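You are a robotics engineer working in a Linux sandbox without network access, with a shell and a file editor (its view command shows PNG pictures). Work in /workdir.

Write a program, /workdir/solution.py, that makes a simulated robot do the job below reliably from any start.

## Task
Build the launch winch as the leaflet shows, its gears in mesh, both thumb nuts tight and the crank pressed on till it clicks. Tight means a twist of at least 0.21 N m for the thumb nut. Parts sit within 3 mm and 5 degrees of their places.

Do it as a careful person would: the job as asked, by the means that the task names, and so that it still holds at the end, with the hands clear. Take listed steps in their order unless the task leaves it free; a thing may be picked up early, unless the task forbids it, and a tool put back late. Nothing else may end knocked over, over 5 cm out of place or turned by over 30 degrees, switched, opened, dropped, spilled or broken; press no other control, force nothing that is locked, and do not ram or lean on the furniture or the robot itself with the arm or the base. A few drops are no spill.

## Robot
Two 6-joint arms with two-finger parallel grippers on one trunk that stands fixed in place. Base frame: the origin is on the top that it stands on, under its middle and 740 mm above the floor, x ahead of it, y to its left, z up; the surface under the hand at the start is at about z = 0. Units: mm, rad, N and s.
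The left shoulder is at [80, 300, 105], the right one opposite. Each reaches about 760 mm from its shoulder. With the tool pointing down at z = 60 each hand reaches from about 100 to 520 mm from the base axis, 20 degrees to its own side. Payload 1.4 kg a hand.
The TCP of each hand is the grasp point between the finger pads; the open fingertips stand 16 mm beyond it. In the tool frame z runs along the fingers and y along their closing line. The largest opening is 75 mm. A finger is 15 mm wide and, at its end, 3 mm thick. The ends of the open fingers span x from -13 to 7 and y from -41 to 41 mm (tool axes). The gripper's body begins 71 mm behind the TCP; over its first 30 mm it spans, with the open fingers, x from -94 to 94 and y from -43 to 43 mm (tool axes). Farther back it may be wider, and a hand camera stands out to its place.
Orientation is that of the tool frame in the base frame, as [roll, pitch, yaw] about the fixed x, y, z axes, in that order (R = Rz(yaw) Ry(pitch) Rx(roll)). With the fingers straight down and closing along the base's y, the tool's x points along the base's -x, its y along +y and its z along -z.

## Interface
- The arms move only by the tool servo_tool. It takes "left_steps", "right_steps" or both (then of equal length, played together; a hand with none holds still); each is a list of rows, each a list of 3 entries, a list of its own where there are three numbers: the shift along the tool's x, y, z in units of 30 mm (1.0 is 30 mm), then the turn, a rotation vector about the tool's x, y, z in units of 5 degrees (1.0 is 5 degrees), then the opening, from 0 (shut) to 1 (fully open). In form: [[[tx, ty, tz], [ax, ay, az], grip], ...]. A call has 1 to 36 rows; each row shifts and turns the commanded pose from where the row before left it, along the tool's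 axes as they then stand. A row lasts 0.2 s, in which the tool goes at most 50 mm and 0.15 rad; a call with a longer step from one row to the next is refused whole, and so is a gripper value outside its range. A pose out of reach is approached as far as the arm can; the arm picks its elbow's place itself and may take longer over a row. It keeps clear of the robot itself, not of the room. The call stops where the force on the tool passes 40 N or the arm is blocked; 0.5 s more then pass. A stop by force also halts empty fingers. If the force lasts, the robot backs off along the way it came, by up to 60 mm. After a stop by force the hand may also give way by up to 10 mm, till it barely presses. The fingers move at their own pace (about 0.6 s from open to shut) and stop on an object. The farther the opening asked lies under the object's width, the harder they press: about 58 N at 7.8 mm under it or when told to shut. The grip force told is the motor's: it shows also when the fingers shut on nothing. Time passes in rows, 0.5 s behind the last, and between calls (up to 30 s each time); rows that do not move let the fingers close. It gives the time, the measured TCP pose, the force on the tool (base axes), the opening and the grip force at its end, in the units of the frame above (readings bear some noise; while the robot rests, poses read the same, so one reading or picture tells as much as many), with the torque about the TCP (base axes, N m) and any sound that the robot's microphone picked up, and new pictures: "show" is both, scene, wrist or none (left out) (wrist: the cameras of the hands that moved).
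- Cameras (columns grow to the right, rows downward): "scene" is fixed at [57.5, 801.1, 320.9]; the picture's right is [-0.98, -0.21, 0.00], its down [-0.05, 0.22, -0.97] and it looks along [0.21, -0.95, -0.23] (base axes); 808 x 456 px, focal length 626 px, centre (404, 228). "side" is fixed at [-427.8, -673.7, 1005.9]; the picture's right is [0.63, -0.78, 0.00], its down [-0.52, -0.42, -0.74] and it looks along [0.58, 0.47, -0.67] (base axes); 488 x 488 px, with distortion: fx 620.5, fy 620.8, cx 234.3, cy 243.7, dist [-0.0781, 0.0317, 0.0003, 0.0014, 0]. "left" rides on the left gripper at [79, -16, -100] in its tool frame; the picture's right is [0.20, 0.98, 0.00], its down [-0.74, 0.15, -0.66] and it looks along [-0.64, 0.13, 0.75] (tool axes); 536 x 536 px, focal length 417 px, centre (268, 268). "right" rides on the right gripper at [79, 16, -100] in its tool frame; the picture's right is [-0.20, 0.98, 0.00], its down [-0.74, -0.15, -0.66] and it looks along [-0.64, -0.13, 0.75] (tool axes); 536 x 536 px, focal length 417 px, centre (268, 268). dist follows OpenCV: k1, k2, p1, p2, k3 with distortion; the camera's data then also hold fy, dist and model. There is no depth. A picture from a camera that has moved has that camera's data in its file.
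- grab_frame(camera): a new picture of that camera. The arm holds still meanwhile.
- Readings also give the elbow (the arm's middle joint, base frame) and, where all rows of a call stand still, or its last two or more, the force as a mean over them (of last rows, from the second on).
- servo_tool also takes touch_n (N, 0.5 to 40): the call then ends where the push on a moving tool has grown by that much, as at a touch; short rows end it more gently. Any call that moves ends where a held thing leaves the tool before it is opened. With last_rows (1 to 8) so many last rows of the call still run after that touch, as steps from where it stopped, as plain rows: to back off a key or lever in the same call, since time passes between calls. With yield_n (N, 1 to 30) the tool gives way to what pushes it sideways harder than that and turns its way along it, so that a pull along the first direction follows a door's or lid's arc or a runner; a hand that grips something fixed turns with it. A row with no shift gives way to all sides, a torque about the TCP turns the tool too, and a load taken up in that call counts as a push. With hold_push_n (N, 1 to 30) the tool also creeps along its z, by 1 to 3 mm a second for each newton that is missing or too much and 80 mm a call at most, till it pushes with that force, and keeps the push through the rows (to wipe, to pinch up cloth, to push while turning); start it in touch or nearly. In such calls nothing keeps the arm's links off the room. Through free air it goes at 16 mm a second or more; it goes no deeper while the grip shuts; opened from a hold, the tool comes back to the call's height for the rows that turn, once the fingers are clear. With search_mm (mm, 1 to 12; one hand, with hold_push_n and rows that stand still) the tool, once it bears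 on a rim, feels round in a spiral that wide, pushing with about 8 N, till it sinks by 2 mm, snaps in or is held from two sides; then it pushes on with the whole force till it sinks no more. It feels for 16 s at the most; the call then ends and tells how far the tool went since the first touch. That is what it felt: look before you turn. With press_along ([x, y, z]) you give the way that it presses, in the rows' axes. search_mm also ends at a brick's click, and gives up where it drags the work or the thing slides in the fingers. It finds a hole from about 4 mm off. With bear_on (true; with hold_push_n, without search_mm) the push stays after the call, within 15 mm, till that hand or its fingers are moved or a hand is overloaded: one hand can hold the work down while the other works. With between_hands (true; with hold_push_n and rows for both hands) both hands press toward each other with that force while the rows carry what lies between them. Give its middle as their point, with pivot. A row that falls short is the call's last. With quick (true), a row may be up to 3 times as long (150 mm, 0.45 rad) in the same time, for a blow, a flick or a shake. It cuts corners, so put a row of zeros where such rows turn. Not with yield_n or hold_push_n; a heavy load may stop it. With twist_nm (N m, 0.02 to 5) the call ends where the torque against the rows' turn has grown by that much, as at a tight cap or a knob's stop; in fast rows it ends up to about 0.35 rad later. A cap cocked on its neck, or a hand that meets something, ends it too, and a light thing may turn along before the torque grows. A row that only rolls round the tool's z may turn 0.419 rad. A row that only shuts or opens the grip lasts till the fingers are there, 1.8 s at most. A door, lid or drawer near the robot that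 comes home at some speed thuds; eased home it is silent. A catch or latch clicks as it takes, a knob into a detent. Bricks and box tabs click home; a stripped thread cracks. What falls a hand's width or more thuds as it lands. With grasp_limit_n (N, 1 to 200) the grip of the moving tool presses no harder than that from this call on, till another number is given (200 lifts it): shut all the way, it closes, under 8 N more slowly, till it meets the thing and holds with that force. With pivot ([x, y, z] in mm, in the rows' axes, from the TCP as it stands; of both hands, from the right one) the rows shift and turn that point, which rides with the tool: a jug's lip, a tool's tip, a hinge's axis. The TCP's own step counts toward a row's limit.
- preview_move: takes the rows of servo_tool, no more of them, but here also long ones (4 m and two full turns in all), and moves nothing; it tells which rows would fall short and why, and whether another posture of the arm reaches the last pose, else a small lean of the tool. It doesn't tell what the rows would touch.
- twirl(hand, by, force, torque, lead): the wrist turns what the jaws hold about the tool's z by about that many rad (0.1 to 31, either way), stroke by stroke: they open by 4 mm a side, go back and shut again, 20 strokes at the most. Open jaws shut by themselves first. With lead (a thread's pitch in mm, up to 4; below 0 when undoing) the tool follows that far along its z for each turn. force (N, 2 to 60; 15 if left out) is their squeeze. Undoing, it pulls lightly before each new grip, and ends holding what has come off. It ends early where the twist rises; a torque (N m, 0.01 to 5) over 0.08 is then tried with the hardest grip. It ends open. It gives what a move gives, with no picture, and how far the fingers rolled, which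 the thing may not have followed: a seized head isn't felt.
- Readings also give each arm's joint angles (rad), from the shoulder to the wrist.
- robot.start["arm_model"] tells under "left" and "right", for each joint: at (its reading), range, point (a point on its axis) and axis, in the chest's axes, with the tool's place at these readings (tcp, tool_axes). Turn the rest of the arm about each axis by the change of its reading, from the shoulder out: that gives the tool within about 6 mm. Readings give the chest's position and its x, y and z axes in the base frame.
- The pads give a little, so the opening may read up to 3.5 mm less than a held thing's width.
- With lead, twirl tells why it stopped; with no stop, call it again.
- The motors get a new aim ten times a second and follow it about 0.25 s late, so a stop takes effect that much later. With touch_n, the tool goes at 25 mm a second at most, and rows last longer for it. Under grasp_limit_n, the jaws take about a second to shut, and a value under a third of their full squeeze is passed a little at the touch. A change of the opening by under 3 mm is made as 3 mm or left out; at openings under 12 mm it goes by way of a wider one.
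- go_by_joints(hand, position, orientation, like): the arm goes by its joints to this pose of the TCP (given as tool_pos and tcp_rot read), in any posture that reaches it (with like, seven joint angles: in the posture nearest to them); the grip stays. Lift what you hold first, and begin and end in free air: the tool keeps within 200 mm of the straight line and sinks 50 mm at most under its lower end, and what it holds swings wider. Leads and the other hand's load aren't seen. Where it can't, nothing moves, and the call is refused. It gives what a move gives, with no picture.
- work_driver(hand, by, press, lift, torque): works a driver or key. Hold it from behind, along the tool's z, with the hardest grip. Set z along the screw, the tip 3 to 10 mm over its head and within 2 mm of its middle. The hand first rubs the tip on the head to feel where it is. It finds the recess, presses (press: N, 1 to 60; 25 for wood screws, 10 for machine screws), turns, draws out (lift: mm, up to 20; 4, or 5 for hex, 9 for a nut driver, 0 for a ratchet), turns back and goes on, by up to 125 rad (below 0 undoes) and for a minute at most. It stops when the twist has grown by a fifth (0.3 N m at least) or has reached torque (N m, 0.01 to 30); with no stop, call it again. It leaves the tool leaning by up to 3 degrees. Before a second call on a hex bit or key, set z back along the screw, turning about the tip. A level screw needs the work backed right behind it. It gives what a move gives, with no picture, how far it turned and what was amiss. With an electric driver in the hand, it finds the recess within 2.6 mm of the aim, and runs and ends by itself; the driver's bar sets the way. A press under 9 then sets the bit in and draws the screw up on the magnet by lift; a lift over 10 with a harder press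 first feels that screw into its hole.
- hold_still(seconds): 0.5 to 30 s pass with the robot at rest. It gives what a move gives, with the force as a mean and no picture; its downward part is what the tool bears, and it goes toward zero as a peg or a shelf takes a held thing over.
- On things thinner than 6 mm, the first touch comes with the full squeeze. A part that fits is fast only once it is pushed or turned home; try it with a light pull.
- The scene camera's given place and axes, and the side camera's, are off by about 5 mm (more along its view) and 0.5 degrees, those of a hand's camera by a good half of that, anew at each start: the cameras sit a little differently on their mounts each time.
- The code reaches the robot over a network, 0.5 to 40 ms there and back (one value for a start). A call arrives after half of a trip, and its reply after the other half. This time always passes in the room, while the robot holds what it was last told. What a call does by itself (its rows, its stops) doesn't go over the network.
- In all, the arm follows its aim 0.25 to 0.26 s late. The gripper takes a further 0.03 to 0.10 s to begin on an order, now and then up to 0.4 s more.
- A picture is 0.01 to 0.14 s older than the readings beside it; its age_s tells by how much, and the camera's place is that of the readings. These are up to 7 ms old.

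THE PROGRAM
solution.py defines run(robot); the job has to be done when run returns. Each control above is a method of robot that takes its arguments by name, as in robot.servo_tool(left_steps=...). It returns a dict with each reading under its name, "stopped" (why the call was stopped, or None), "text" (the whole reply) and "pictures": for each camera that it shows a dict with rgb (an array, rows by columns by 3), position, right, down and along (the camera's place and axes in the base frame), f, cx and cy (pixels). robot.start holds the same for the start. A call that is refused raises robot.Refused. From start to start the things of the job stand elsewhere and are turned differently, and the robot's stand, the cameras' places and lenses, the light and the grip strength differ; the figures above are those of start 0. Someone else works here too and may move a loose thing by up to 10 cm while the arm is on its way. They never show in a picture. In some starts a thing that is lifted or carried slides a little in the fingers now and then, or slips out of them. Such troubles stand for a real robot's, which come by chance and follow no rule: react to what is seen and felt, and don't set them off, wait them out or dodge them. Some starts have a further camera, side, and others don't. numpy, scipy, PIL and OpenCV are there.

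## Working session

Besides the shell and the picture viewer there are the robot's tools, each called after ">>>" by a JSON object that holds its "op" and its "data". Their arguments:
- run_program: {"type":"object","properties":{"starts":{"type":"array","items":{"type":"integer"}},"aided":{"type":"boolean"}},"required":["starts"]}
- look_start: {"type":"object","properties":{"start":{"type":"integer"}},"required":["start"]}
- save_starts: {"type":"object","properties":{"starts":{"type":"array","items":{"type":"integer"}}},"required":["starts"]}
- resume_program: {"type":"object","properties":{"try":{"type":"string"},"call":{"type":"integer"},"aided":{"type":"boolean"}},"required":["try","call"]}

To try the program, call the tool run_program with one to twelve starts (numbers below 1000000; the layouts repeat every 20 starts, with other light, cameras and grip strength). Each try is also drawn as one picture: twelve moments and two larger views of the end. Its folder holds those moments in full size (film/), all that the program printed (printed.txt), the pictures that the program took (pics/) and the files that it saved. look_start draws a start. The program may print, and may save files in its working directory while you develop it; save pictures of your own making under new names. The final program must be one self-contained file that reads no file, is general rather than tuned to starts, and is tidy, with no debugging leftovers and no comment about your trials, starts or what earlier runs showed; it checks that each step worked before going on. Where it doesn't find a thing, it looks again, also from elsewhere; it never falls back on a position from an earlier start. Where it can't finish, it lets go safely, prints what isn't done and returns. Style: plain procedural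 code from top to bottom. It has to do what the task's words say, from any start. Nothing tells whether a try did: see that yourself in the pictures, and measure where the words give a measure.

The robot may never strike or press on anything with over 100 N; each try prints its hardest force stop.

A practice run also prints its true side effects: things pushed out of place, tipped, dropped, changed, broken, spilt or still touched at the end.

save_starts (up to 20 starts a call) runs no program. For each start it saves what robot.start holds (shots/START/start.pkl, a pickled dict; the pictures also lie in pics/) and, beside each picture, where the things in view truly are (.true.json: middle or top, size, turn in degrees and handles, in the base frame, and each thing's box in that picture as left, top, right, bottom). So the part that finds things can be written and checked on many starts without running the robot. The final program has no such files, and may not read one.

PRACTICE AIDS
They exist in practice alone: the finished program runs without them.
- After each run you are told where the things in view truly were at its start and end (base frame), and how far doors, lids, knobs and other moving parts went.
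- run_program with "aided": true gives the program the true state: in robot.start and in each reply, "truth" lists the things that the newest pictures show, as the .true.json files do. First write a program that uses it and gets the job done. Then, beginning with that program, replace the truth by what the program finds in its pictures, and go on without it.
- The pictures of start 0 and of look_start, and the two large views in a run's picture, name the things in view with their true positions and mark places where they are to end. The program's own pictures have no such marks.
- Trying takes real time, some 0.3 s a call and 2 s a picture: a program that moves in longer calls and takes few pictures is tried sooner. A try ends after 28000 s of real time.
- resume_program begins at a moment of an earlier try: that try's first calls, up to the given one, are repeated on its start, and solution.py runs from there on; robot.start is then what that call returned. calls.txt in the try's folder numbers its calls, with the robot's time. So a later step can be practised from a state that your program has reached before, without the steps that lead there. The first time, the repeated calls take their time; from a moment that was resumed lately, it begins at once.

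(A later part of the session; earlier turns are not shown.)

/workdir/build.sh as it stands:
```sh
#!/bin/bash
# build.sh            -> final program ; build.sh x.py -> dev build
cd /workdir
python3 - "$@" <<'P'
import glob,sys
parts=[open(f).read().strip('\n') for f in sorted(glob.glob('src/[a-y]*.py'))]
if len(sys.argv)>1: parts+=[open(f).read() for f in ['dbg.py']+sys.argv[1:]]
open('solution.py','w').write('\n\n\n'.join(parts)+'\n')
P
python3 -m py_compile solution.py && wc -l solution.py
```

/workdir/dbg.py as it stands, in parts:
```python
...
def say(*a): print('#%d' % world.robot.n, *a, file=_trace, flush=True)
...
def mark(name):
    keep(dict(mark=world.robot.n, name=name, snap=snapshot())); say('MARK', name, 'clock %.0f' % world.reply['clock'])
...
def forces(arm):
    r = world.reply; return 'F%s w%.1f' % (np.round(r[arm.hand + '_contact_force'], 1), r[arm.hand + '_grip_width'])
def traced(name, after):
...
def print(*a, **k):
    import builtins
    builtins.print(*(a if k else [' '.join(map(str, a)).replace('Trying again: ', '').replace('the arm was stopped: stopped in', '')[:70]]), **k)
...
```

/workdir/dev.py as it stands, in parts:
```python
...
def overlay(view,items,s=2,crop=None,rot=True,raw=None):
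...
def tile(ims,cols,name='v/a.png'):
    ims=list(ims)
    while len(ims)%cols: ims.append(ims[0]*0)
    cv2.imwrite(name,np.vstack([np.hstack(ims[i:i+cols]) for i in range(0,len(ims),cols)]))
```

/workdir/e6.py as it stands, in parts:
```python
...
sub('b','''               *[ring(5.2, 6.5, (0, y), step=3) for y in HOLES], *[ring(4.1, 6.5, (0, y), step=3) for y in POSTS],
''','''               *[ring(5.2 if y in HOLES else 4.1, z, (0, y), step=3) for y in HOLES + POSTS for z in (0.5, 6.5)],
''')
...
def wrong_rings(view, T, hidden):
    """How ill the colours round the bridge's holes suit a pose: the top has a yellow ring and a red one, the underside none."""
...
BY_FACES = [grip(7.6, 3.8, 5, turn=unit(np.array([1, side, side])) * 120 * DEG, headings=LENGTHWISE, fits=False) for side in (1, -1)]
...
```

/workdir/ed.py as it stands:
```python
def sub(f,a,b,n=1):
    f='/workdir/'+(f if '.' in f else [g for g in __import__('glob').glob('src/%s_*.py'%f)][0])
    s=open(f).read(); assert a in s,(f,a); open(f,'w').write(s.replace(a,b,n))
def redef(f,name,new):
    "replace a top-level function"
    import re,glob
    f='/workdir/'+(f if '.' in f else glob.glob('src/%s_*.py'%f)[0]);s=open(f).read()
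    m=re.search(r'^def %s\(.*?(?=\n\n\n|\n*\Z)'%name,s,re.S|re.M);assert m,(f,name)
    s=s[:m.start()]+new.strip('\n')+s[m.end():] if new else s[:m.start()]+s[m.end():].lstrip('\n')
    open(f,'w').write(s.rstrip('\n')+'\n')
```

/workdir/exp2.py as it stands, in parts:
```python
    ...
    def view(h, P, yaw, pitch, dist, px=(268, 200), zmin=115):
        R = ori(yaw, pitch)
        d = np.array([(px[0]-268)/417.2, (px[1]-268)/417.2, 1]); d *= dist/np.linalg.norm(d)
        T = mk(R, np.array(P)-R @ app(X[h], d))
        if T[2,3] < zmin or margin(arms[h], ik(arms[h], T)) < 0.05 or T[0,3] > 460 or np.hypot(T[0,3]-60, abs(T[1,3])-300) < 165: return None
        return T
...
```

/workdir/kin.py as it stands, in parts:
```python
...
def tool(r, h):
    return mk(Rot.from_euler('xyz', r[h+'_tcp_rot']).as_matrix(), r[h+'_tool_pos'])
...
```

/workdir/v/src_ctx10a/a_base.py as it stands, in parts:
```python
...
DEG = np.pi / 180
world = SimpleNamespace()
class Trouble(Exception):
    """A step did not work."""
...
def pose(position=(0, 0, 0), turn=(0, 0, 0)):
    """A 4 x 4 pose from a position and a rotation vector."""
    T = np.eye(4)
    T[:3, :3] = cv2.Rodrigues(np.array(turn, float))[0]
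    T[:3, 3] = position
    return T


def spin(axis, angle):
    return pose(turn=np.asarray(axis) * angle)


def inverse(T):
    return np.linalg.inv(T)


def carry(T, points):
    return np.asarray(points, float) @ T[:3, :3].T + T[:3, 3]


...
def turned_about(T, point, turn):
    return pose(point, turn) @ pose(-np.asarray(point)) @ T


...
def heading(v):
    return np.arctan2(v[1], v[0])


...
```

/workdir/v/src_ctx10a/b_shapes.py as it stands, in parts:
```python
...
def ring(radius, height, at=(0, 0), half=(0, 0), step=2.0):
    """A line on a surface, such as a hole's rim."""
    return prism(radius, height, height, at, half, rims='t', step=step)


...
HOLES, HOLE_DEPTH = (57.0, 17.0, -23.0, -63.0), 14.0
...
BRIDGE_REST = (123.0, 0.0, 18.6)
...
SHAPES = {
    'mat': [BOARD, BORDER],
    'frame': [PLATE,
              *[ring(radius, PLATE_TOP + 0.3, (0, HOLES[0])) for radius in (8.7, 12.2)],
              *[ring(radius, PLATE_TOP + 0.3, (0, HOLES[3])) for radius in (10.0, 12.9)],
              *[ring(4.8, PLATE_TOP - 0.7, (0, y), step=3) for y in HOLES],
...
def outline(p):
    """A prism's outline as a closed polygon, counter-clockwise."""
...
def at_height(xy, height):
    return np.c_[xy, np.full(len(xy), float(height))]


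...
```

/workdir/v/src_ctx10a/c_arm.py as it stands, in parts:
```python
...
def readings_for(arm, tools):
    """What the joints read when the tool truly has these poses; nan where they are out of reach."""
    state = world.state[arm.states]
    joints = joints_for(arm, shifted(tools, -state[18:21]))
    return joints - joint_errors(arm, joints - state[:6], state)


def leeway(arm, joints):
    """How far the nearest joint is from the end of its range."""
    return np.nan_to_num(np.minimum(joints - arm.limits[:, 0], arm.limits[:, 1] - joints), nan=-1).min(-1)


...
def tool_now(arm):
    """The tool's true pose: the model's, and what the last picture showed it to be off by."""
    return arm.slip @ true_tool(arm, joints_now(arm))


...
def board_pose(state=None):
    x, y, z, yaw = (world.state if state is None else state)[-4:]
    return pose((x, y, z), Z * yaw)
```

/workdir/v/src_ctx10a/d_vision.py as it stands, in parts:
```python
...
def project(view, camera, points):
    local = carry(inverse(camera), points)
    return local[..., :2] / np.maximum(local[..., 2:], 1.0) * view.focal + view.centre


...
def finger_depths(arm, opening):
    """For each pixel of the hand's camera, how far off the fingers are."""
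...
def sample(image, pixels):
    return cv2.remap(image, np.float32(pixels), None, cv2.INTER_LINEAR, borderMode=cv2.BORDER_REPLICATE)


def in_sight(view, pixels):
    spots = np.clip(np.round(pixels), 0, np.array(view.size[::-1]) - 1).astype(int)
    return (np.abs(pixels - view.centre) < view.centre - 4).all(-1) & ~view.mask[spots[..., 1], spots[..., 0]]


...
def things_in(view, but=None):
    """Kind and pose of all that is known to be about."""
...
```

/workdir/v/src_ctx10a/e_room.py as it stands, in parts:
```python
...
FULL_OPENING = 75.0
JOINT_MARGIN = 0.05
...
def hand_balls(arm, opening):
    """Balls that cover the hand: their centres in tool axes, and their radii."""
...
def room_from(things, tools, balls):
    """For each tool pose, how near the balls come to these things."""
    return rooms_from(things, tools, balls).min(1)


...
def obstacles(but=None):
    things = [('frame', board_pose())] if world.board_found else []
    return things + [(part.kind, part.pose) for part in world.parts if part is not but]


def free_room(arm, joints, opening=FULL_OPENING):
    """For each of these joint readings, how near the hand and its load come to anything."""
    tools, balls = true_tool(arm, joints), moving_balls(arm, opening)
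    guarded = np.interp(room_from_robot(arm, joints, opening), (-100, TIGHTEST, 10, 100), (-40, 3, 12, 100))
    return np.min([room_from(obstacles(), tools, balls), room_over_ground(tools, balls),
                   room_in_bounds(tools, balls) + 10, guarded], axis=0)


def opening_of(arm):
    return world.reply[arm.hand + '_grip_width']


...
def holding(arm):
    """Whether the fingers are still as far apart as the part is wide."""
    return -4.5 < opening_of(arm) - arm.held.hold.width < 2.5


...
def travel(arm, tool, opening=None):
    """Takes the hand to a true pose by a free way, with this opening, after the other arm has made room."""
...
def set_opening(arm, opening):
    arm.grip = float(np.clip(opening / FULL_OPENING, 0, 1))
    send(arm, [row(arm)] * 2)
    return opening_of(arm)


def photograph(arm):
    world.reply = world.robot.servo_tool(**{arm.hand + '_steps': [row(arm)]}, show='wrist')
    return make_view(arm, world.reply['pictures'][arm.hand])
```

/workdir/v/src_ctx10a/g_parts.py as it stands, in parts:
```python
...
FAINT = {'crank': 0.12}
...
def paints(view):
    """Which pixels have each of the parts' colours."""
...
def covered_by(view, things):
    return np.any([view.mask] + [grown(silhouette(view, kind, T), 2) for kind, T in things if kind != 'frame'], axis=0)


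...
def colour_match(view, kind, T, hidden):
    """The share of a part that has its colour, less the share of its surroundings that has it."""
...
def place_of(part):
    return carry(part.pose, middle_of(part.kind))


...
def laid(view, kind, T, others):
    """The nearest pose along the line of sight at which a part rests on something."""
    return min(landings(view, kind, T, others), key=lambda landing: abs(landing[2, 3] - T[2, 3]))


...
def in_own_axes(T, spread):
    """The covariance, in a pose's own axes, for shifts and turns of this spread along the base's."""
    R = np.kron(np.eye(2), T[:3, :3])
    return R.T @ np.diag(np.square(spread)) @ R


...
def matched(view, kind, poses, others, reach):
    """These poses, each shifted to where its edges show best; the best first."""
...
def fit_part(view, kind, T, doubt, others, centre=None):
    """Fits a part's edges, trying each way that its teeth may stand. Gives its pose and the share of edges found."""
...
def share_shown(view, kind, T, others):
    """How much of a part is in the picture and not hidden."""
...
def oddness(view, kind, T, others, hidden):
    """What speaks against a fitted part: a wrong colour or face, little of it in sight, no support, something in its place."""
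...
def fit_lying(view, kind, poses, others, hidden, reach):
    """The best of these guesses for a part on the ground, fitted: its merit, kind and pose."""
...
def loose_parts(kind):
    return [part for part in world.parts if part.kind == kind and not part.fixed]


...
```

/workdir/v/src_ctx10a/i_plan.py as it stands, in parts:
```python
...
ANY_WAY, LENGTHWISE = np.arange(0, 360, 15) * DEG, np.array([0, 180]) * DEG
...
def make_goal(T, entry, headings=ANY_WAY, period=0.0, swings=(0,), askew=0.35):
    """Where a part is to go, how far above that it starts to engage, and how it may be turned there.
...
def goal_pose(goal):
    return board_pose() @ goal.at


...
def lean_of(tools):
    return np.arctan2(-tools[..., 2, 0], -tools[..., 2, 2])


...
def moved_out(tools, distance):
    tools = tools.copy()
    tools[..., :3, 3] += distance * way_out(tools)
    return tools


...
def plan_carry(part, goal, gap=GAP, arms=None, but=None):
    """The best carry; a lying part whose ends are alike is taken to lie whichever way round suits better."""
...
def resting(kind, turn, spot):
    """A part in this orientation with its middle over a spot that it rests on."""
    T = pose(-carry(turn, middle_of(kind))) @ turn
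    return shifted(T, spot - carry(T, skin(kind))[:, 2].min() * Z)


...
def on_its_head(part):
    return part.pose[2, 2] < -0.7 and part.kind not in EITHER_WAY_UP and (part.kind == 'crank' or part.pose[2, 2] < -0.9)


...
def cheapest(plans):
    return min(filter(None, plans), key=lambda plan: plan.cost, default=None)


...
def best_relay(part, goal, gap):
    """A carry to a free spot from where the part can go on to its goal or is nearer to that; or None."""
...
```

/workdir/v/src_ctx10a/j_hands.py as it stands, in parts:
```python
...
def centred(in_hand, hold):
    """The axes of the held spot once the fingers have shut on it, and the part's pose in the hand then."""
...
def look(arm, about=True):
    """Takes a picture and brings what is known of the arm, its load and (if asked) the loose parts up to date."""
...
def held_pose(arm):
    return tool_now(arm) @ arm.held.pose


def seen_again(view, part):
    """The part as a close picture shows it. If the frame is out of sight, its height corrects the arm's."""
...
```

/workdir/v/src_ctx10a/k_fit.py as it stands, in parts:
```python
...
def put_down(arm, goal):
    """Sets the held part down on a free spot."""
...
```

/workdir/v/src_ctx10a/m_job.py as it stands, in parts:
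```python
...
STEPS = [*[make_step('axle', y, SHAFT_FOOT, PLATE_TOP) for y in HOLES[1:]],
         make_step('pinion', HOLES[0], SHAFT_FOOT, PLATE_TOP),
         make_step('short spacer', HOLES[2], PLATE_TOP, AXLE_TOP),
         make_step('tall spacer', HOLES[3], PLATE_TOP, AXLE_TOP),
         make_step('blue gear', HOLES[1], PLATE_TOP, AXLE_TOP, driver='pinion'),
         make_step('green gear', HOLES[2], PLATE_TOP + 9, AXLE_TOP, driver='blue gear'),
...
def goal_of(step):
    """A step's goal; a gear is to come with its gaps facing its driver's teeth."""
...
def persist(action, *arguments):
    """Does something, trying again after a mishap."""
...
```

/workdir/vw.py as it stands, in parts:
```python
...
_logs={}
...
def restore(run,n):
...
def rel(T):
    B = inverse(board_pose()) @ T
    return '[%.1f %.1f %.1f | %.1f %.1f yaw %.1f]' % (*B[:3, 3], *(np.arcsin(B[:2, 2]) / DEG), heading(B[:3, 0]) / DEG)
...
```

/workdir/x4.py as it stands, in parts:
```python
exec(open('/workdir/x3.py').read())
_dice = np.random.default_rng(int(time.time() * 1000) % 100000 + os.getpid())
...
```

```bash
cd /workdir; export OMP_NUM_THREADS=1; cat >> e6.py <<'P'
redef('i','bridge_rest','''
def bridge_rest(roll):
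    """The goal for laying the bridge on its rests, rolled by so many degrees, so that it settles in their middle."""
    T = resting('bridge', spin(Y, roll * DEG), BRIDGE_REST + 8 * np.sin(roll * DEG) * X)
    return make_goal(board_pose() @ T, 0, LENGTHWISE, askew=0.7 if roll == PROPPED else 0.35)
''')
sub('i','''GAP, NARROW_GAP, HOVER =''','''PROPPED = 52
GAP, NARROW_GAP, HOVER =''')
sub('i','''        return plan_carry(part, bridge_rest(), gap)
''','''        return cheapest(plan_carry(part, bridge_rest(roll), gap) for roll in (0, PROPPED)) or plan_carry(part, bridge_rest(180), gap)
''')
sub('k',"goals = [bridge_rest()]","goals = [bridge_rest(roll) for roll in (0, PROPPED, 180)]")
sub('k','''def set_aside(arm):''','''def turn_over(arm):
    """Lets the bridge, held upside down by its edges, tip onto the lower finger, grips its faces and lays it down."""
    spots = carry(board_pose(), [(x, y, z) for z in range(170, 330, 25) for x in range(160, -101, -50) for y in range(-250, 251, 50)])
    poses = np.array([pose(spot) @ spin(Z, heading(spot - arm.points[0])) @ spin(Y, 56 * DEG) @ spin(Z, yaw)
                      for spot in spots for yaw in LENGTHWISE])
    tools = poses @ inverse(arm.held.pose)
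    tools = tools[leeway(arm, readings_for(arm, tools)) > 2 * JOINT_MARGIN]
    tools = tools[free_room(arm, readings_for(arm, tools), opening_of(arm)) > 22] if len(tools) else tools
    if not len(tools):
        raise Trouble('there is no room to turn the bridge over')
    travel(arm, min(tools, key=lambda tool: tool[2, 3] - np.linalg.norm(tool[:2, 3] - board_pose()[:2, 3]) / 10))
    bridge = held_pose(arm)
    low = -np.sign(bridge[2, 0])
    tipped = inverse(tool_now(arm)) @ turned_about(bridge, carry(bridge, 13 * low * X), -low * 90 * DEG * bridge[:3, 1])
    hold = min(BY_FACES, key=lambda hold: (tipped @ hold.frame)[2, 2])
    set_opening(arm, arm.held.hold.width + 8)
    take_hold(arm, 'bridge', tipped, hold)
    put_down(arm, bridge_rest(PROPPED))


def set_aside(arm):''')
redef('j','close_on','''
def take_hold(arm, kind, in_hand, hold):
    """Shuts the fingers on a part that has this pose in the hand."""
    in_hand = centred(in_hand, hold)[1]
    arm.held = SimpleNamespace(kind=kind, pose=in_hand, taken=in_hand, hold=hold, found=0.0, fingers=finger_depths(arm, hold.width))
    set_opening(arm, 0)
    if not holding(arm):
        raise Trouble(f'the {kind} is not in the fingers')


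def close_on(arm, part, hold):
    """Shuts the fingers on a part, a second time if the picture doesn't show it square between them."""
    for last in (False, True):
        take_hold(arm, part.kind, inverse(tool_now(arm)) @ part.pose, hold)
        look(arm, about=False)
        if last or arm.held.found + FAINT.get(part.kind, 0) > 0.61:
            return
        set_opening(arm, hold.width + GAP)
''')
sub('j',"    if not view.registered and abs(gap) < 7:","    if -7 < gap < (0 if view.registered else 7):")
sub('j','''"""The part as a close picture shows it. If the frame is out of sight, its height corrects the arm's."""''','''"""The part as a close picture shows it. If it seems sunk, or the frame is out of sight, its height corrects the arm's."""''')
sub('j',"over, wide = moved_out(plan.tool, 40), plan.hold.width + 2 * plan.gap + 16","over, wide = moved_out(plan.tool, 40), min(plan.hold.width + 2 * plan.gap + 16, FULL_OPENING)")
sub('j',"travel(arm, over, wide - 16 * (room_from(obstacles(), over[None], hand_balls(arm, wide))[0] < 5))",
 "cramped = room_from(obstacles(), over[None], hand_balls(arm, wide))[0] < 5\n        travel(arm, over, plan.hold.width + 2 * plan.gap if cramped else wide)")
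sub('m','''        put_down(plan.arm, plan.goal)
''','''        if kind == 'bridge' and on_its_head(part) and plan.hold.fits:
            turn_over(plan.arm)
        else:
            put_down(plan.arm, plan.goal)
''')
P
python3 e6.py; cat > t56.py <<'P'
from vw import *
import vw
for n in (611,615,632,649,653):
    arm,e=restore('023_start77',n);t=time.time();v=look(arm);print(n,v.registered,[(round(float(p.merit),2),rel(p.pose)) for p in loose_parts('bridge') if p.view==v.number],'%.1fs'%(time.time()-t))
p=loose_parts('bridge')[0];g=goal_of(STEPS[9]);pl=best_relay(p,g,GAP);print(pl and (pl.arm.hand,pl.cost,pl.hold.frame[:3,3],pl.hold.fits,rel(goal_pose(pl.goal))))
vw._logs.clear()
arm,e=restore('023_start72',351);p=loose_parts('bridge')[0];p=seen_again(look(arm),p);pl=plan_carry(p,goal_of(STEPS[9]));print('72',rel(p.pose),pl and pl.cost)
for n in (348,358,369):
    arm,e=restore('023_start72',n);v=look(arm);print(n,[(round(float(p.merit),2),rel(p.pose)) for p in loose_parts('bridge') if p.view==v.number])
p.pose=board_pose()@pose(BRIDGE_REST,Z*np.pi);world.parts=[q for q in world.parts if q.kind!='bridge']+[p];pl=plan_carry(p,goal_of(STEPS[9]));print('yaw180',pl and pl.cost)
for run,ns,k,s in (('023_start73',(361,375,389,403,431),'green gear',7),('023_start86',(369,405,420,450),'drum',8)):
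    vw._logs.clear()
    for n in ns:
        arm,e=restore(run,n);look(arm);p=loose_parts(k)[0];t=time.time();pl=best_relay(p,goal_of(STEPS[s]),GAP)
        print(n,rel(p.pose),pl and (pl.arm.hand,round(pl.cost,1),pl.hold.width,round(lean_of(pl.tool)/DEG),round(np.arccos(goal_pose(pl.goal)[2,2])/DEG)),'%.1fs'%(time.time()-t))
P
python3 t56.py
```

```text
611 False [(0.64, '[180.6 -5.8 11.7 | 1.5 -0.5 yaw -179.2]')] 8.6s
615 False [] 2.6s
632 False [(0.66, '[178.9 -6.7 14.4 | 0.5 -0.4 yaw -179.2]')] 7.0s
649 True [(0.75, '[179.7 -8.4 15.1 | 0.0 -0.0 yaw -178.9]')] 4.1s
653 False [(0.59, '[177.5 33.0 6.4 | -0.1 0.0 yaw 1.0]')] 6.6s
('right', np.float64(4.619972532310825), array([  0., -97.,   4.]), False, '[123.0 0.0 18.1 | 0.0 0.0 yaw -0.0]')
72 [64.2 5.2 8.8 | -0.1 -0.2 yaw 1.3] 5.770006505952767
348 [(0.87, '[65.9 3.4 7.5 | -0.0 -0.1 yaw 1.2]')]
358 [(0.96, '[66.3 2.9 8.5 | 0.1 -0.1 yaw 1.3]')]
369 [(0.92, '[66.2 3.2 8.4 | 0.0 0.1 yaw 1.2]')]
yaw180 None
361 [79.4 -13.1 36.8 | -50.1 11.1 yaw -104.2] ('right', np.float64(5.9), 60, 41, 52) 4.7s
375 [81.6 32.4 38.1 | -50.6 1.7 yaw 2.7] ('right', np.float64(6.0), 60, 33, 52) 4.6s
389 [82.4 2.7 35.9 | -28.2 39.9 yaw -0.8] ('right', np.float64(9.7), 60, 7, 127) 23.2s
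403 [70.8 -0.7 36.5 | -7.4 50.9 yaw 11.6] ('right', np.float64(10.6), 60, 0, 128) 22.9s
431 [56.8 11.9 35.8 | 48.7 13.4 yaw -160.5] ('right', np.float64(9.4), 60, -1, 128) 22.0s
369 [30.5 -185.1 36.1 | -22.3 50.1 yaw -71.2] ('left', np.float64(5.0), 60, 34, 48) 5.7s
405 [-25.6 -172.7 34.3 | -0.0 0.1 yaw -175.7] ('right', np.float64(4.5), 60, -44, 120) 0.4s
420 [-37.3 -204.9 36.6 | -0.3 -0.2 yaw 172.9] ('left', np.float64(6.1), 60, -52, 120) 0.3s
450 [-61.9 -202.2 36.9 | -0.4 -0.2 yaw -176.6] ('left', np.float64(5.8), 60, -52, 120) 0.3s
```

```bash
cd /workdir; export OMP_NUM_THREADS=1; python3 - <<'P'
from vw import *
import vw
ims=[]
for n in (611,632,653):
    arm,e=restore('023_start77',n);v=look(arm);p=[p for p in loose_parts('bridge') if p.view==v.number][0]
    ims.append(overlay(v,[(p.kind,p.pose)],2,(place_of(p),640)))
arm,e=restore('023_start77',595);v=look(arm);p=loose_parts('bridge')[0];ims.append(overlay(v,[],2,(place_of(p),640)))
for y in HOLES[::3]:
    px=project(v,v.camera,[carry(p.pose,at_height(outline(ring(9.4,0,(0,y))),8))]);print(y,in_sight(v,px).mean(),{c:round(float(sample(np.float32(m),px).mean()),2) for c,m in v.paints.items() if c in('red','orange','yellow')})
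tile(ims,2)
P
```

```text
Traceback (most recent call last):
  File "<stdin>", line 7, in <module>
IndexError: list index out of range
```

View /workdir/v/a.png

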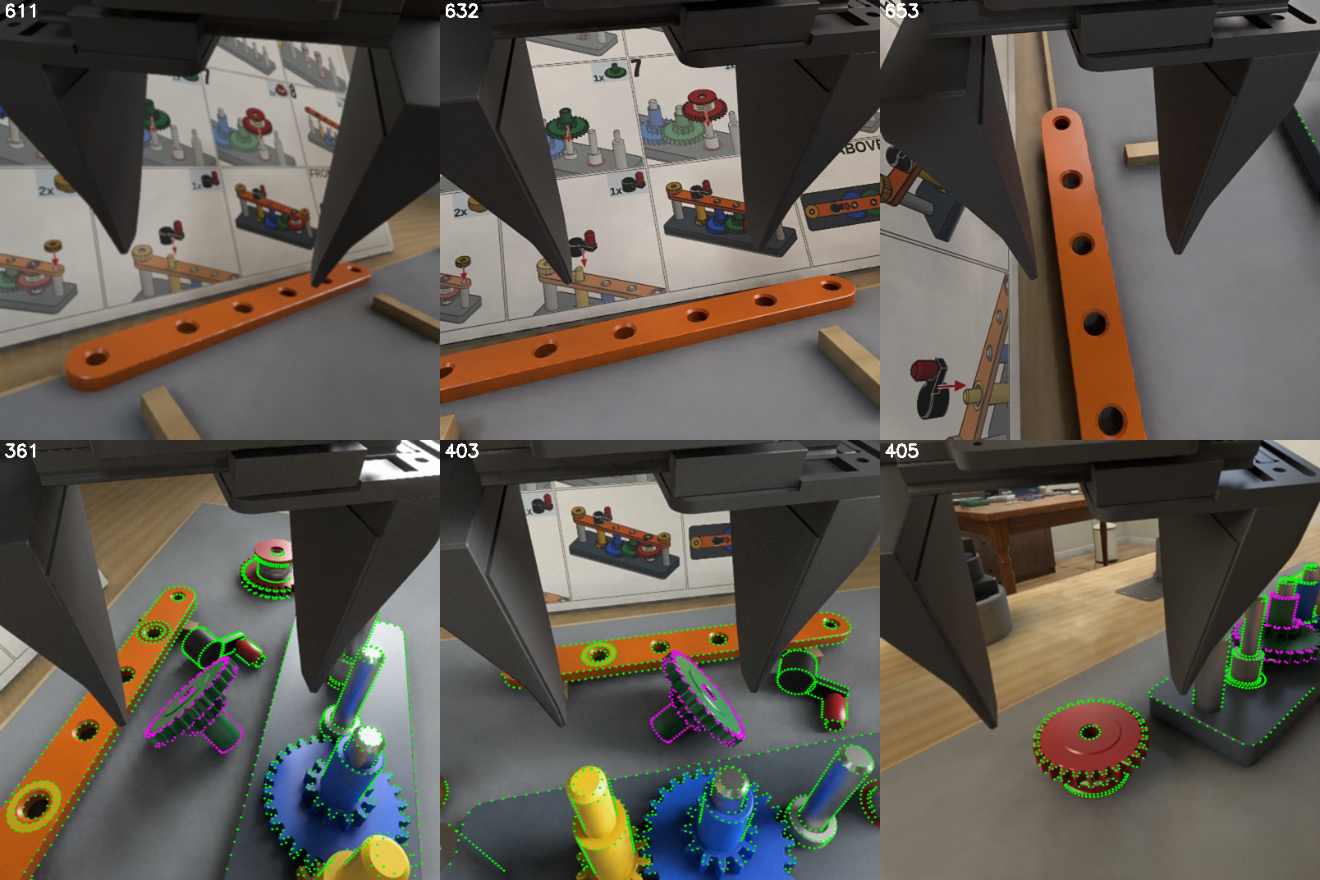

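```bash
cd /workdir; export OMP_NUM_THREADS=1; python3 - <<'P'
from vw import *
import vw
ims=[]
for n in (611,632,653):
    arm,e=restore('023_start77',n);v=look(arm);p=[p for p in loose_parts('bridge') if p.view==v.number][0]
    ims.append(overlay(v,[(p.kind,p.pose)],2,(place_of(p),560)))
arm,e=restore('023_start77',595);v=look(arm);ims.append(cv2.resize(overlay(v,[],2),(560,560)))
arm,e=restore('023_start77',591);v=look(arm);ims.append(cv2.resize(overlay(v,[],2),(560,560)));print([(round(float(p.merit),2),rel(p.pose)) for p in loose_parts('bridge')])
vw._logs.clear();arm,e=restore('023_start72',351);v=look(arm);p=loose_parts('bridge')[0];ims.append(overlay(v,[],2,(place_of(p),560)))
for y in HOLES[::3]:
    px=project(v,v.camera,[carry(p.pose,at_height(outline(ring(9.4,0,(0,y))),8))]);print(y,in_sight(v,px).mean(),{c:round(float(sample(np.float32(m),px).mean()),2) for c,m in v.paints.items() if c in('red','orange','yellow')})
tile(ims,3)
P
```

```text
[(0.85, '[132.5 4.3 18.7 | -0.0 0.0 yaw 0.2]')]
57.0 1.0 {'red': 0.0, 'orange': 0.0, 'yellow': 1.0}
-63.0 0.0 {'red': 0.0, 'orange': 0.89, 'yellow': 0.0}
```

View /workdir/v/a.png

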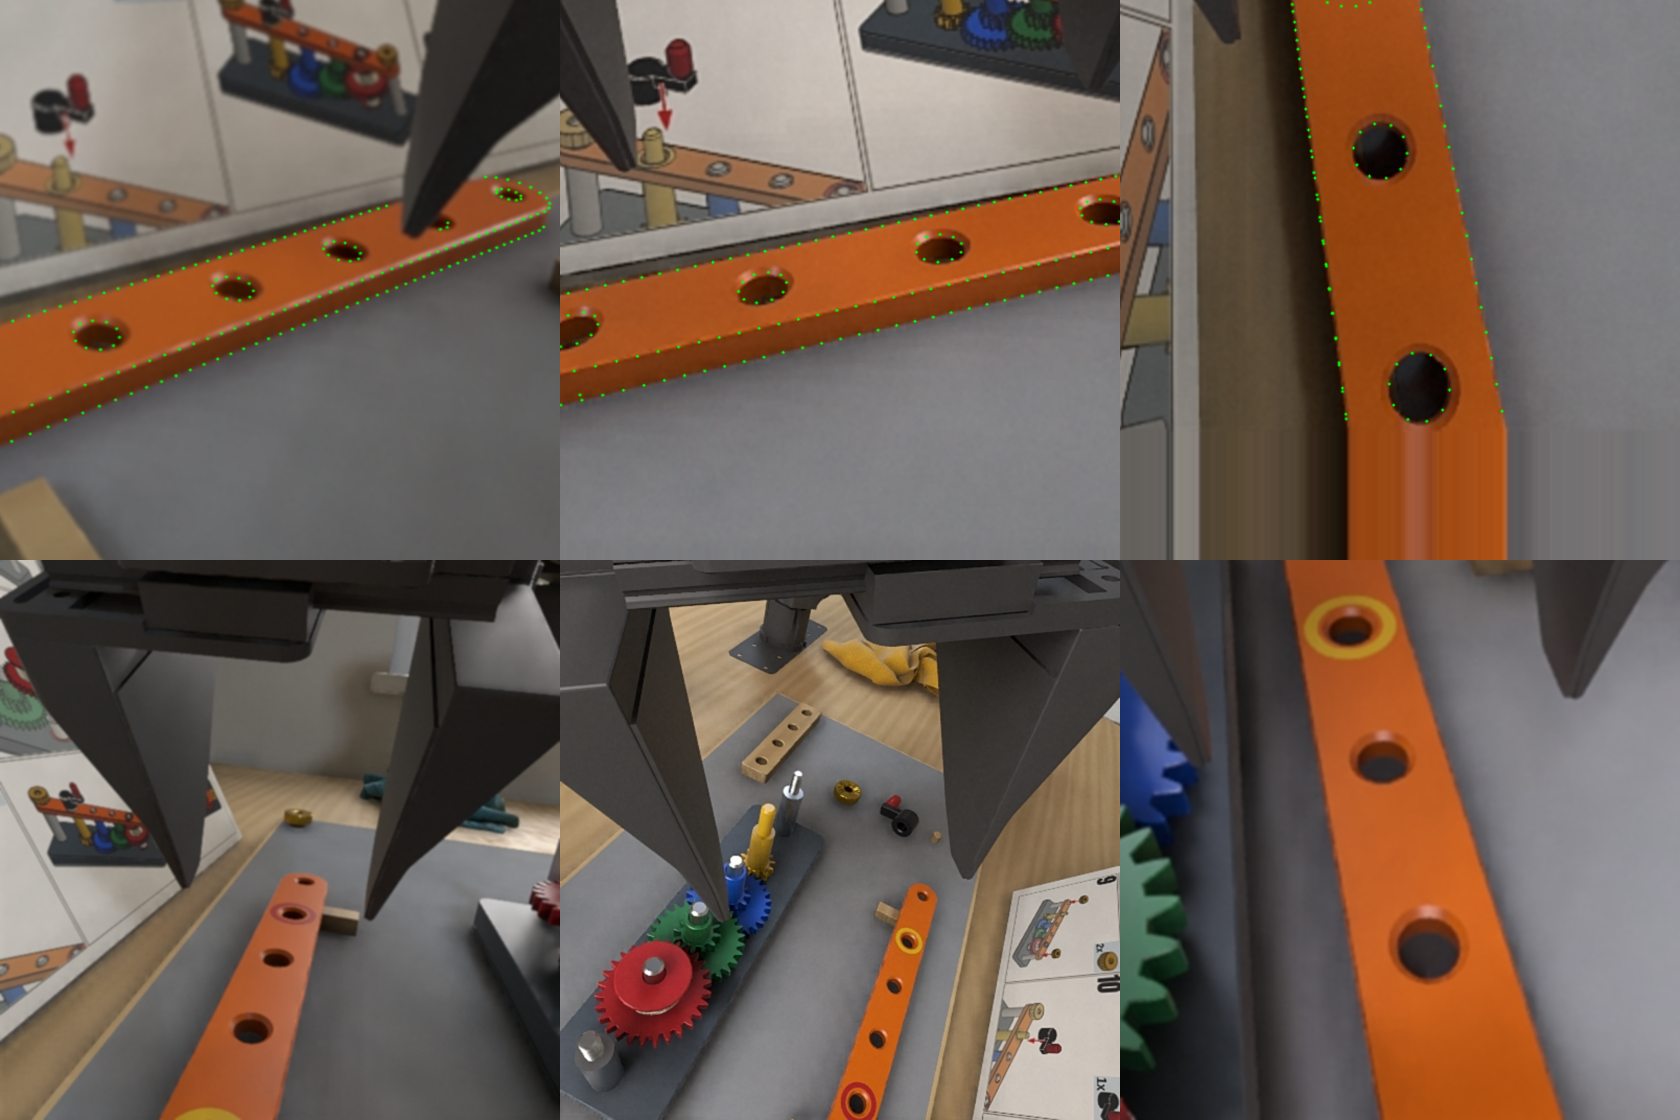

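```bash
cd /workdir; export OMP_NUM_THREADS=1; cat > t57.py <<'P'
from vw import *
import vw
def ringstats(v,T):
    out=[]
    for y in HOLES[::3]:
        px,ref=(project(v,v.camera,[carry(T,at_height(outline(ring(9.4,0,(0,yy))),8))]) for yy in (y,y-np.sign(y)*20))
        ok=in_sight(v,px)&in_sight(v,ref)
        L=lambda p:np.median(np.log(sample(v.rgb,p)+8)[ok],axis=0)
        out.append(np.round(np.diff(L(px)-L(ref)),2) if ok.sum()>20 else None)
    return out
arm,e=restore('023_start77',595);T=loose_parts('bridge')[0].pose;p=loose_parts('bridge')[0];v=look(arm);print(v.puzzles);p=seen_again(v,p) if loose_parts('bridge') else p
hid=covered_by(v,obstacles(but=p)[:1]);f=fit_lying(v,'bridge',[T],things_in(v),hid,14);print(f[0],rel(f[2]),colour_match(v,'bridge',f[2],hid),wrong_rings(v,f[2],hid),ringstats(v,f[2]))
for zz in (0.5,0.9,1.15):
    for q in SHAPES['bridge']:
        if q.low==q.high and q.low<2: q.low=q.high=zz
    for n in (611,615,632,649,653,663,667):
        arm,e=restore('023_start77',n);v=look(arm,False);others=[t for t in things_in(v) if t[0]!='bridge'];hid=covered_by(v,others)
        T=board_pose()@pose((179.5,-8,16.4),Z*1.1*DEG)@spin(Y,np.pi)
        f=fit_lying(v,'bridge',[T],others,hid,14)
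        print(zz,n,'%.2f'%f[0],f[2] is not None and '%s cm %.2f wr %.2f odd %.2f'%(rel(f[2]),colour_match(v,'bridge',f[2],hid),wrong_rings(v,f[2],hid),oddness(v,'bridge',f[2],others,hid)))
P
python3 t57.py
```

```text
[(['short spacer', 'tall spacer'], array([ 436.21, -129.87,   20.  ])), (['short spacer', 'tall spacer'], array([ 263.28, -247.99,   20.  ]))]
0.2600561403257064 [130.5 5.7 13.0 | -0.9 0.3 yaw 0.0] 0.2625269978401728 0.0 [None, array([0.02, 0.13], dtype=float32)]
0.5 611 0.63 [180.4 -5.8 11.8 | 1.4 -0.5 yaw -179.2] cm 0.83 wr 0.01 odd 0.14
0.5 615 0.00 False
0.5 632 0.66 [178.9 -6.7 14.4 | 0.5 -0.4 yaw -179.2] cm 0.93 wr 0.00 odd 0.08
0.5 649 0.75 [179.7 -8.4 15.2 | 0.0 -0.0 yaw -178.9] cm 0.86 wr 0.00 odd 0.04
0.5 653 0.00 False
0.5 663 0.71 [179.2 -10.9 14.6 | 0.0 -0.1 yaw -178.8] cm 0.73 wr 0.10 odd 0.06
0.5 667 0.72 [179.7 -7.2 13.9 | 0.4 -0.7 yaw -179.2] cm 0.89 wr 0.00 odd 0.10
0.9 611 0.62 [179.7 -5.7 12.4 | 1.2 -0.6 yaw -179.3] cm 0.82 wr 0.01 odd 0.13
0.9 615 0.00 False
0.9 632 0.79 [178.4 -6.7 14.7 | 0.4 -0.3 yaw -179.1] cm 0.93 wr 0.00 odd 0.07
0.9 649 0.76 [179.5 -8.4 15.5 | 0.0 -0.0 yaw -178.9] cm 0.85 wr 0.00 odd 0.04
0.9 653 0.00 False
0.9 663 0.70 [179.3 -11.1 14.5 | 0.0 -0.1 yaw -178.8] cm 0.72 wr 0.10 odd 0.06
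0.9 667 0.86 [179.3 -7.1 14.3 | 0.2 -0.6 yaw -179.2] cm 0.89 wr 0.00 odd 0.09
1.15 611 0.54 [179.7 -2.3 12.3 | 1.4 -0.8 yaw -179.6] cm 0.75 wr 0.06 odd 0.14
1.15 615 0.00 False
1.15 632 0.85 [178.5 -7.2 14.7 | 0.4 -0.1 yaw -178.8] cm 0.93 wr 0.00 odd 0.06
1.15 649 0.89 [179.8 -8.3 15.2 | -0.0 -0.0 yaw -178.9] cm 0.86 wr 0.00 odd 0.05
1.15 653 0.00 False
1.15 663 0.90 [179.2 -10.9 14.6 | 0.0 -0.1 yaw -178.8] cm 0.72 wr 0.11 odd 0.06
1.15 667 0.81 [179.5 -7.1 14.1 | 0.3 -0.7 yaw -179.2] cm 0.89 wr 0.00 odd 0.09
```

```bash
cd /workdir; export OMP_NUM_THREADS=1; python3 - <<'P'
from ed import *
sub('b','for z in (0.5, 6.5)]','for z in (1.1, 6.5)]')
P
cat > t58.py <<'P'
from vw import *
import vw
for n in (609,611,613,615,620,630,632,649,653,661,663,665,667,671):
    arm,e=restore('023_start77',n);world.parts=[p for p in world.parts if p.kind!='bridge'];t=time.time();v=look(arm);print(n,v.registered,[(round(float(p.merit),2),round(p.distance),rel(p.pose)) for p in loose_parts('bridge') if p.view==v.number],sum('bridge' in k for k,_ in v.puzzles),'%.1fs'%(time.time()-t))
P
python3 t58.py
```

```text
609 True [(0.8, 324, '[178.9 -7.6 15.3 | 0.0 -0.1 yaw -178.6]')] 0 3.9s
611 False [(0.84, 230, '[180.9 -5.8 11.4 | 1.7 -0.5 yaw 0.8]')] 0 4.4s
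613 True [(0.59, 378, '[167.5 -3.1 22.7 | 84.4 0.7 yaw -4.1]')] 0 2.9s
615 False [] 0 2.3s
620 True [] 0 0.2s
630 True [(0.93, 255, '[178.6 -7.4 14.3 | -0.0 -0.1 yaw -178.8]')] 0 1.7s
632 False [(0.92, 193, '[178.2 -6.8 14.9 | 0.3 -0.1 yaw 1.2]')] 0 2.6s
649 True [(0.81, 389, '[179.7 -8.4 15.3 | 0.0 -0.0 yaw -178.9]')] 0 3.7s
653 False [(0.59, 169, '[177.5 33.0 6.4 | -0.1 0.0 yaw 1.0]')] 0 5.9s
661 True [(0.91, 337, '[179.2 -8.1 14.4 | -0.0 -0.1 yaw -179.2]')] 0 1.9s
663 True [] 1 5.8s
665 True [(0.71, 302, '[180.0 -8.0 13.8 | -0.1 -0.0 yaw -178.8]')] 0 1.7s
667 False [(0.87, 237, '[179.3 -7.1 14.2 | 0.2 -0.6 yaw -179.1]')] 0 2.7s
671 True [] 0 0.1s
```

```bash
cd /workdir; export OMP_NUM_THREADS=1; cat > t57.py <<'P'
from vw import *
for n in (653,663):
    arm,e=restore('023_start77',n);v=look(arm,False);others=[t for t in things_in(v) if t[0]!='bridge'];hid=covered_by(v,others)
    T=board_pose()@pose((179.5,-8,16.4),Z*1.1*DEG)@spin(Y,np.pi)
    T=matched(v,'bridge',[T],others,14)[0];L=laid(v,'bridge',T,others);print(rel(T),rel(L))
    for S in (T,L):
        F,found=fit_part(v,'bridge',S,in_own_axes(S,(4,4,3.5,DEG,DEG,8*DEG)),others)
        print(rel(F),found,colour_match(v,'bridge',F,hid),wrong_rings(v,F,hid),oddness(v,'bridge',F,others,hid),share_shown(v,'bridge',F,others))
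P
python3 t57.py
```

```text
[178.7 -7.0 16.2 | 0.0 0.0 yaw -178.9] [178.6 -7.2 15.4 | 0.0 0.0 yaw -178.9]
[178.2 -7.0 14.3 | 0.1 -0.0 yaw -179.0] 0.9827826061065792 -0.794183488363117 1.5 1.218848412867465 0.7261904761904762
[178.2 -7.0 14.3 | 0.1 -0.0 yaw -179.0] 0.9779558676785026 -0.794183488363117 1.5 1.218431536550753 0.7261904761904762
[179.4 -6.8 14.4 | 0.0 0.0 yaw -178.9] [178.8 -5.3 15.4 | 0.0 0.0 yaw -178.9]
[179.2 -8.3 14.6 | 0.2 -0.6 yaw -179.0] 0.9748277398573436 0.825685168125491 0.00748443603515625 0.08023258165313195 0.8809523809523809
[179.1 -8.2 14.6 | 0.2 -0.5 yaw -179.0] 0.9748170791602575 0.825685168125491 0.00748443603515625 0.07810186676793582 0.8809523809523809
```

```bash
cd /workdir; export OMP_NUM_THREADS=1; python3 - <<'P'
from ed import *
redef('g','wrong_rings','''
def wrong_rings(view, T, hidden):
    """How ill the colours round the bridge's holes suit a pose: the top has a yellow ring and a red one, the underside none."""
    top = carry(inverse(T), view.camera[:3, 3])[2] > 4
    places = HOLES[0], HOLES[3], HOLES[0] - 20, HOLES[3] + 20
    rings = project(view, view.camera, [carry(T, at_height(outline(ring(9.4, 0, (0, y))), 8 * top)) for y in places])
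    shown = in_sight(view, rings) & (sample(np.float32(hidden), rings) < 0.5)
    orange, yellow = (sample(np.float32(view.paints[colour]), rings) * shown for colour in ('orange', 'yellow'))
    if top:
        return 0.6 * orange[0].mean() + yellow[1].mean()
    return 1.5 * ((shown - orange)[:2] * orange[2:]).mean(1).max() + 2 * yellow.mean(1).max() + 0.6 * (shown[:2].mean(1).max() < 0.5)
''')
P
python3 t58.py | cut -c1-100; cat > t59.py <<'P'
# upright bridges must not be taken for flipped when astray
from vw import *
import vw
for run,ns in (('023_start72',(334,348,351,358,362,369,372)),('023_start77',(591,595)),('021_start64',(402,580,679,774))):
    for n in ns:
        arm,e=restore(run,n);world.astray.add('bridge');world.parts=[p for p in world.parts if p.kind!='bridge'];v=look(arm)
        print(run,n,[(round(float(p.merit),2),round(p.pose[2,2],1),rel(p.pose)) for p in loose_parts('bridge') if p.view==v.number])
    vw._logs.clear()
P
python3 t59.py
cat > x6.py <<'P'
exec(open('/workdir/x3.py').read())
traced('turn_over', lambda r, t, arm: mark('turn_over'))
traced('take_hold', lambda r, t, arm, *a: say('take_hold', rel(held_pose(arm)), forces(arm)))
_th = take_hold
def take_hold(arm, kind, in_hand, hold):
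    if any(hold is h for h in BY_FACES): photograph(arm)
    return _th(arm, kind, in_hand, hold)
def job():
    persist(get_bearings); world.done = 0
    goal = goal_of(STEPS[9])
    for k in range(2):
        arm = persist(fetch, 'bridge', goal)
        if k: break
        arm.held.pose = arm.held.taken = arm.held.pose @ pose((0, 0, 7.6), Y * np.pi)
        arm.held.hold = SimpleNamespace(**dict(vars(arm.held.hold), frame=pose((0, 0, 7.6), Y * np.pi) @ arm.held.hold.frame))
        turn_over(arm)
        print('flipped', [(round(p.merit, 2), round(p.pose[2, 2], 1)) for p in loose_parts('bridge')])
    put_down(arm, bridge_rest(0)); print('back', [(round(p.merit, 2), round(p.pose[2, 2], 1)) for p in loose_parts('bridge')])
P
./build.sh x6.py
```

```text
609 True [(0.8, 324, '[178.9 -7.6 15.3 | 0.0 -0.1 yaw -178.6]')] 0 4.0s
611 False [(0.84, 230, '[180.9 -5.8 11.4 | 1.7 -0.5 yaw 0.8]')] 0 4.5s
613 True [(0.59, 378, '[167.5 -3.1 22.7 | 84.4 0.7 yaw -4.1]')] 0 3.0s
615 False [] 0 2.3s
620 True [] 0 0.2s
630 True [(0.93, 255, '[178.6 -7.4 14.3 | -0.0 -0.1 yaw -178.8]')] 0 1.8s
632 False [(0.92, 193, '[178.2 -6.8 14.9 | 0.3 -0.1 yaw 1.2]')] 0 2.8s
649 True [(0.81, 389, '[179.7 -8.4 15.3 | 0.0 -0.0 yaw -178.9]')] 0 4.2s
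653 False [(0.59, 169, '[177.5 33.0 6.4 | -0.1 0.0 yaw 1.0]')] 0 6.4s
661 True [(0.91, 337, '[179.2 -8.1 14.4 | -0.0 -0.1 yaw -179.2]')] 0 2.1s
663 True [] 1 6.5s
665 True [(0.71, 302, '[180.0 -8.0 13.8 | -0.1 -0.0 yaw -178.8]')] 0 1.9s
667 False [(0.87, 237, '[179.3 -7.1 14.2 | 0.2 -0.6 yaw -179.1]')] 0 2.9s
671 True [] 0 0.2s
023_start72 334 [(0.91, np.float64(1.0), '[123.4 -0.0 18.2 | -0.1 -0.2 yaw 0.0]')]
023_start72 348 [(0.87, np.float64(1.0), '[65.9 3.4 7.5 | -0.0 -0.1 yaw 1.2]')]
023_start72 351 [(0.86, np.float64(1.0), '[64.2 5.2 6.6 | -0.1 -0.2 yaw 1.3]')]
023_start72 358 [(0.96, np.float64(1.0), '[66.3 2.9 8.5 | 0.1 -0.1 yaw 1.3]')]
023_start72 362 []
023_start72 369 []
023_start72 372 []
023_start77 591 [(0.85, np.float64(1.0), '[132.5 4.3 18.7 | -0.0 0.0 yaw 0.2]')]
023_start77 595 []
021_start64 402 [(0.61, np.float64(0.6), '[62.8 -53.7 31.1 | -49.8 -1.3 yaw 169.9]')]
021_start64 580 []
021_start64 679 []
021_start64 774 [(0.93, np.float64(1.0), '[48.5 5.5 8.2 | 0.0 -0.0 yaw 0.0]')]
2844 solution.py
```

>>> {"op": "run_program", "data": {"starts": [17,6], "aided": true}}

```text
start 17: the program ran to its end; ended at 55 s after 23 calls; force stops 0; side effects: wi bridge is still touched; picture: runs/024_start17/film.png
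truly, at the start (base frame, mm): steel axle middle [175.0, 90.0, 44.0], turned -90.0 degrees; steel axle middle [175.0, 54.0, 44.0], turned -90.0 degrees; steel axle middle [175.0, 18.0, 44.0], turned -90.0 degrees; pinion shaft middle [59.0, 94.0, 42.0], turned 69.0 degrees; short spacer middle [170.0, -391.0, 14.0], turned -106.0 degrees; tall spacer middle [226.0, -439.0, 18.0], turned 86.0 degrees; double gear middle [294.0, -427.0, 32.0], turned -7.0 degrees; double gear middle [254.0, 122.0, 27.0], turned 20.0 degrees; drum gear middle [394.0, -330.0, 23.0], turned -87.0 degrees; bridge plate middle [358.0, -160.0, 23.0], turned -90.0 degrees; thumb nut middle [264.0, 36.0, 16.0], turned -54.0 degrees; thumb nut middle [399.0, -443.0, 16.0], turned 149.0 degrees; winch crank middle [323.0, 43.0, 19.0], turned 169.0 degrees; winch leaflet middle [545.0, -186.0, 133.0], turned -92.0 degrees; duster middle [231.0, 364.0, 18.0], its own corners [[325.0, 416.0, 5.0], [322.0, 329.0, 10.0], [140.0, 357.0, 1.0], [193.0, 450.0, 1.0]], 25% lying open; winch board middle [270.0, -160.0, 11.0], turned -90.0 degrees
truly, at the end (base frame, mm): steel axle middle [175.0, 90.0, 44.0], turned -90.0 degrees; steel axle middle [175.0, 54.0, 44.0], turned -90.0 degrees; steel axle middle [175.0, 18.0, 44.0], turned -90.0 degrees; pinion shaft middle [59.0, 94.0, 42.0], turned 69.0 degrees; short spacer middle [170.0, -391.0, 14.0], turned -106.0 degrees; tall spacer middle [226.0, -439.0, 18.0], turned 86.0 degrees; double gear middle [294.0, -427.0, 32.0], turned -7.0 degrees; double gear middle [254.0, 122.0, 27.0], turned 20.0 degrees; drum gear middle [394.0, -330.0, 23.0], turned -87.0 degrees; bridge plate middle [359.0, -159.0, 58.0], turned -90.0 degrees; thumb nut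 middle [264.0, 36.0, 16.0], turned -54.0 degrees; thumb nut middle [399.0, -443.0, 16.0], turned 149.0 degrees; winch crank middle [323.0, 43.0, 19.0], turned 169.0 degrees; winch board middle [270.0, -160.0, 11.0], turned -90.0 degrees; winch frame middle [235.0, -160.0, 51.0], turned -90.0 degrees; winch leaflet middle [545.0, -186.0, 133.0], turned -92.0 degrees
in job
    turn_over(arm)
    ~~~~~~~~~^^^^^
  File "solution.py", lin
real 37 cpu 10 MB 218 calls 23 clock 55

start 6: the program ran to its end; ended at 49 s after 23 calls; force stops 0; side effects: wi bridge is still touched; picture: runs/024_start6/film.png
truly, at the start (base frame, mm): steel axle middle [225.0, 390.0, 44.0], turned -90.0 degrees; steel axle middle [225.0, 354.0, 44.0], turned -90.0 degrees; steel axle middle [225.0, 318.0, 44.0], turned -90.0 degrees; pinion shaft middle [117.0, 484.0, 42.0], turned -140.0 degrees; short spacer middle [215.0, -38.0, 14.0], turned -90.0 degrees; tall spacer middle [228.0, -74.0, 18.0], turned -19.0 degrees; double gear middle [383.0, -144.0, 32.0], turned 28.0 degrees; double gear middle [379.0, 410.0, 27.0], turned 103.0 degrees; drum gear middle [300.0, -40.0, 23.0], turned -80.0 degrees; bridge plate middle [408.0, 140.0, 23.0], turned -90.0 degrees; thumb nut middle [356.0, 169.0, 16.0], turned -66.0 degrees; thumb nut middle [290.0, -187.0, 12.0], turned 11.0 degrees; winch crank middle [434.0, 313.0, 19.0], turned 123.0 degrees; teal t-shirt middle [293.0, -361.0, 32.0], its own corners (two of the hem, then the upper outer ends) [[214.0, -365.0, 1.0], [286.0, -357.0, 1.0], [342.0, -459.0, 1.0], [238.0, -284.0, 1.0]], the middle of its top edge [377.0, -383.0, 5.0], 21% lying open; winch board middle [320.0, 140.0, 11.0], turned -90.0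 degrees; winch frame middle [285.0, 140.0, 51.0], turned -90.0 degrees
truly, at the end (base frame, mm): steel axle middle [225.0, 390.0, 44.0], turned -90.0 degrees; steel axle middle [225.0, 354.0, 44.0], turned -90.0 degrees; steel axle middle [225.0, 318.0, 44.0], turned -90.0 degrees; pinion shaft middle [117.0, 484.0, 42.0], turned -140.0 degrees; short spacer middle [215.0, -38.0, 14.0], turned -90.0 degrees; tall spacer middle [228.0, -74.0, 18.0], turned -19.0 degrees; double gear middle [383.0, -144.0, 32.0], turned 28.0 degrees; double gear middle [379.0, 410.0, 27.0], turned 103.0 degrees; drum gear middle [300.0, -40.0, 23.0], turned -80.0 degrees; bridge plate middle [409.0, 140.0, 56.0], turned -90.0 degrees; thumb nut middle [356.0, 169.0, 16.0], turned -66.0 degrees; thumb nut middle [290.0, -187.0, 12.0], turned 11.0 degrees; winch crank middle [434.0, 313.0, 19.0], turned 123.0 degrees; winch board middle [320.0, 140.0, 11.0], turned -90.0 degrees; winch frame middle [285.0, 140.0, 51.0], turned -90.0 degrees; winch leaflet middle [607.0, 186.0, 133.0], turned -88.0 degrees
in job
    turn_over(arm)
    ~~~~~~~~~^^^^^
  File "solution.py", lin
real 36 cpu 11 MB 233 calls 23 clock 49
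```

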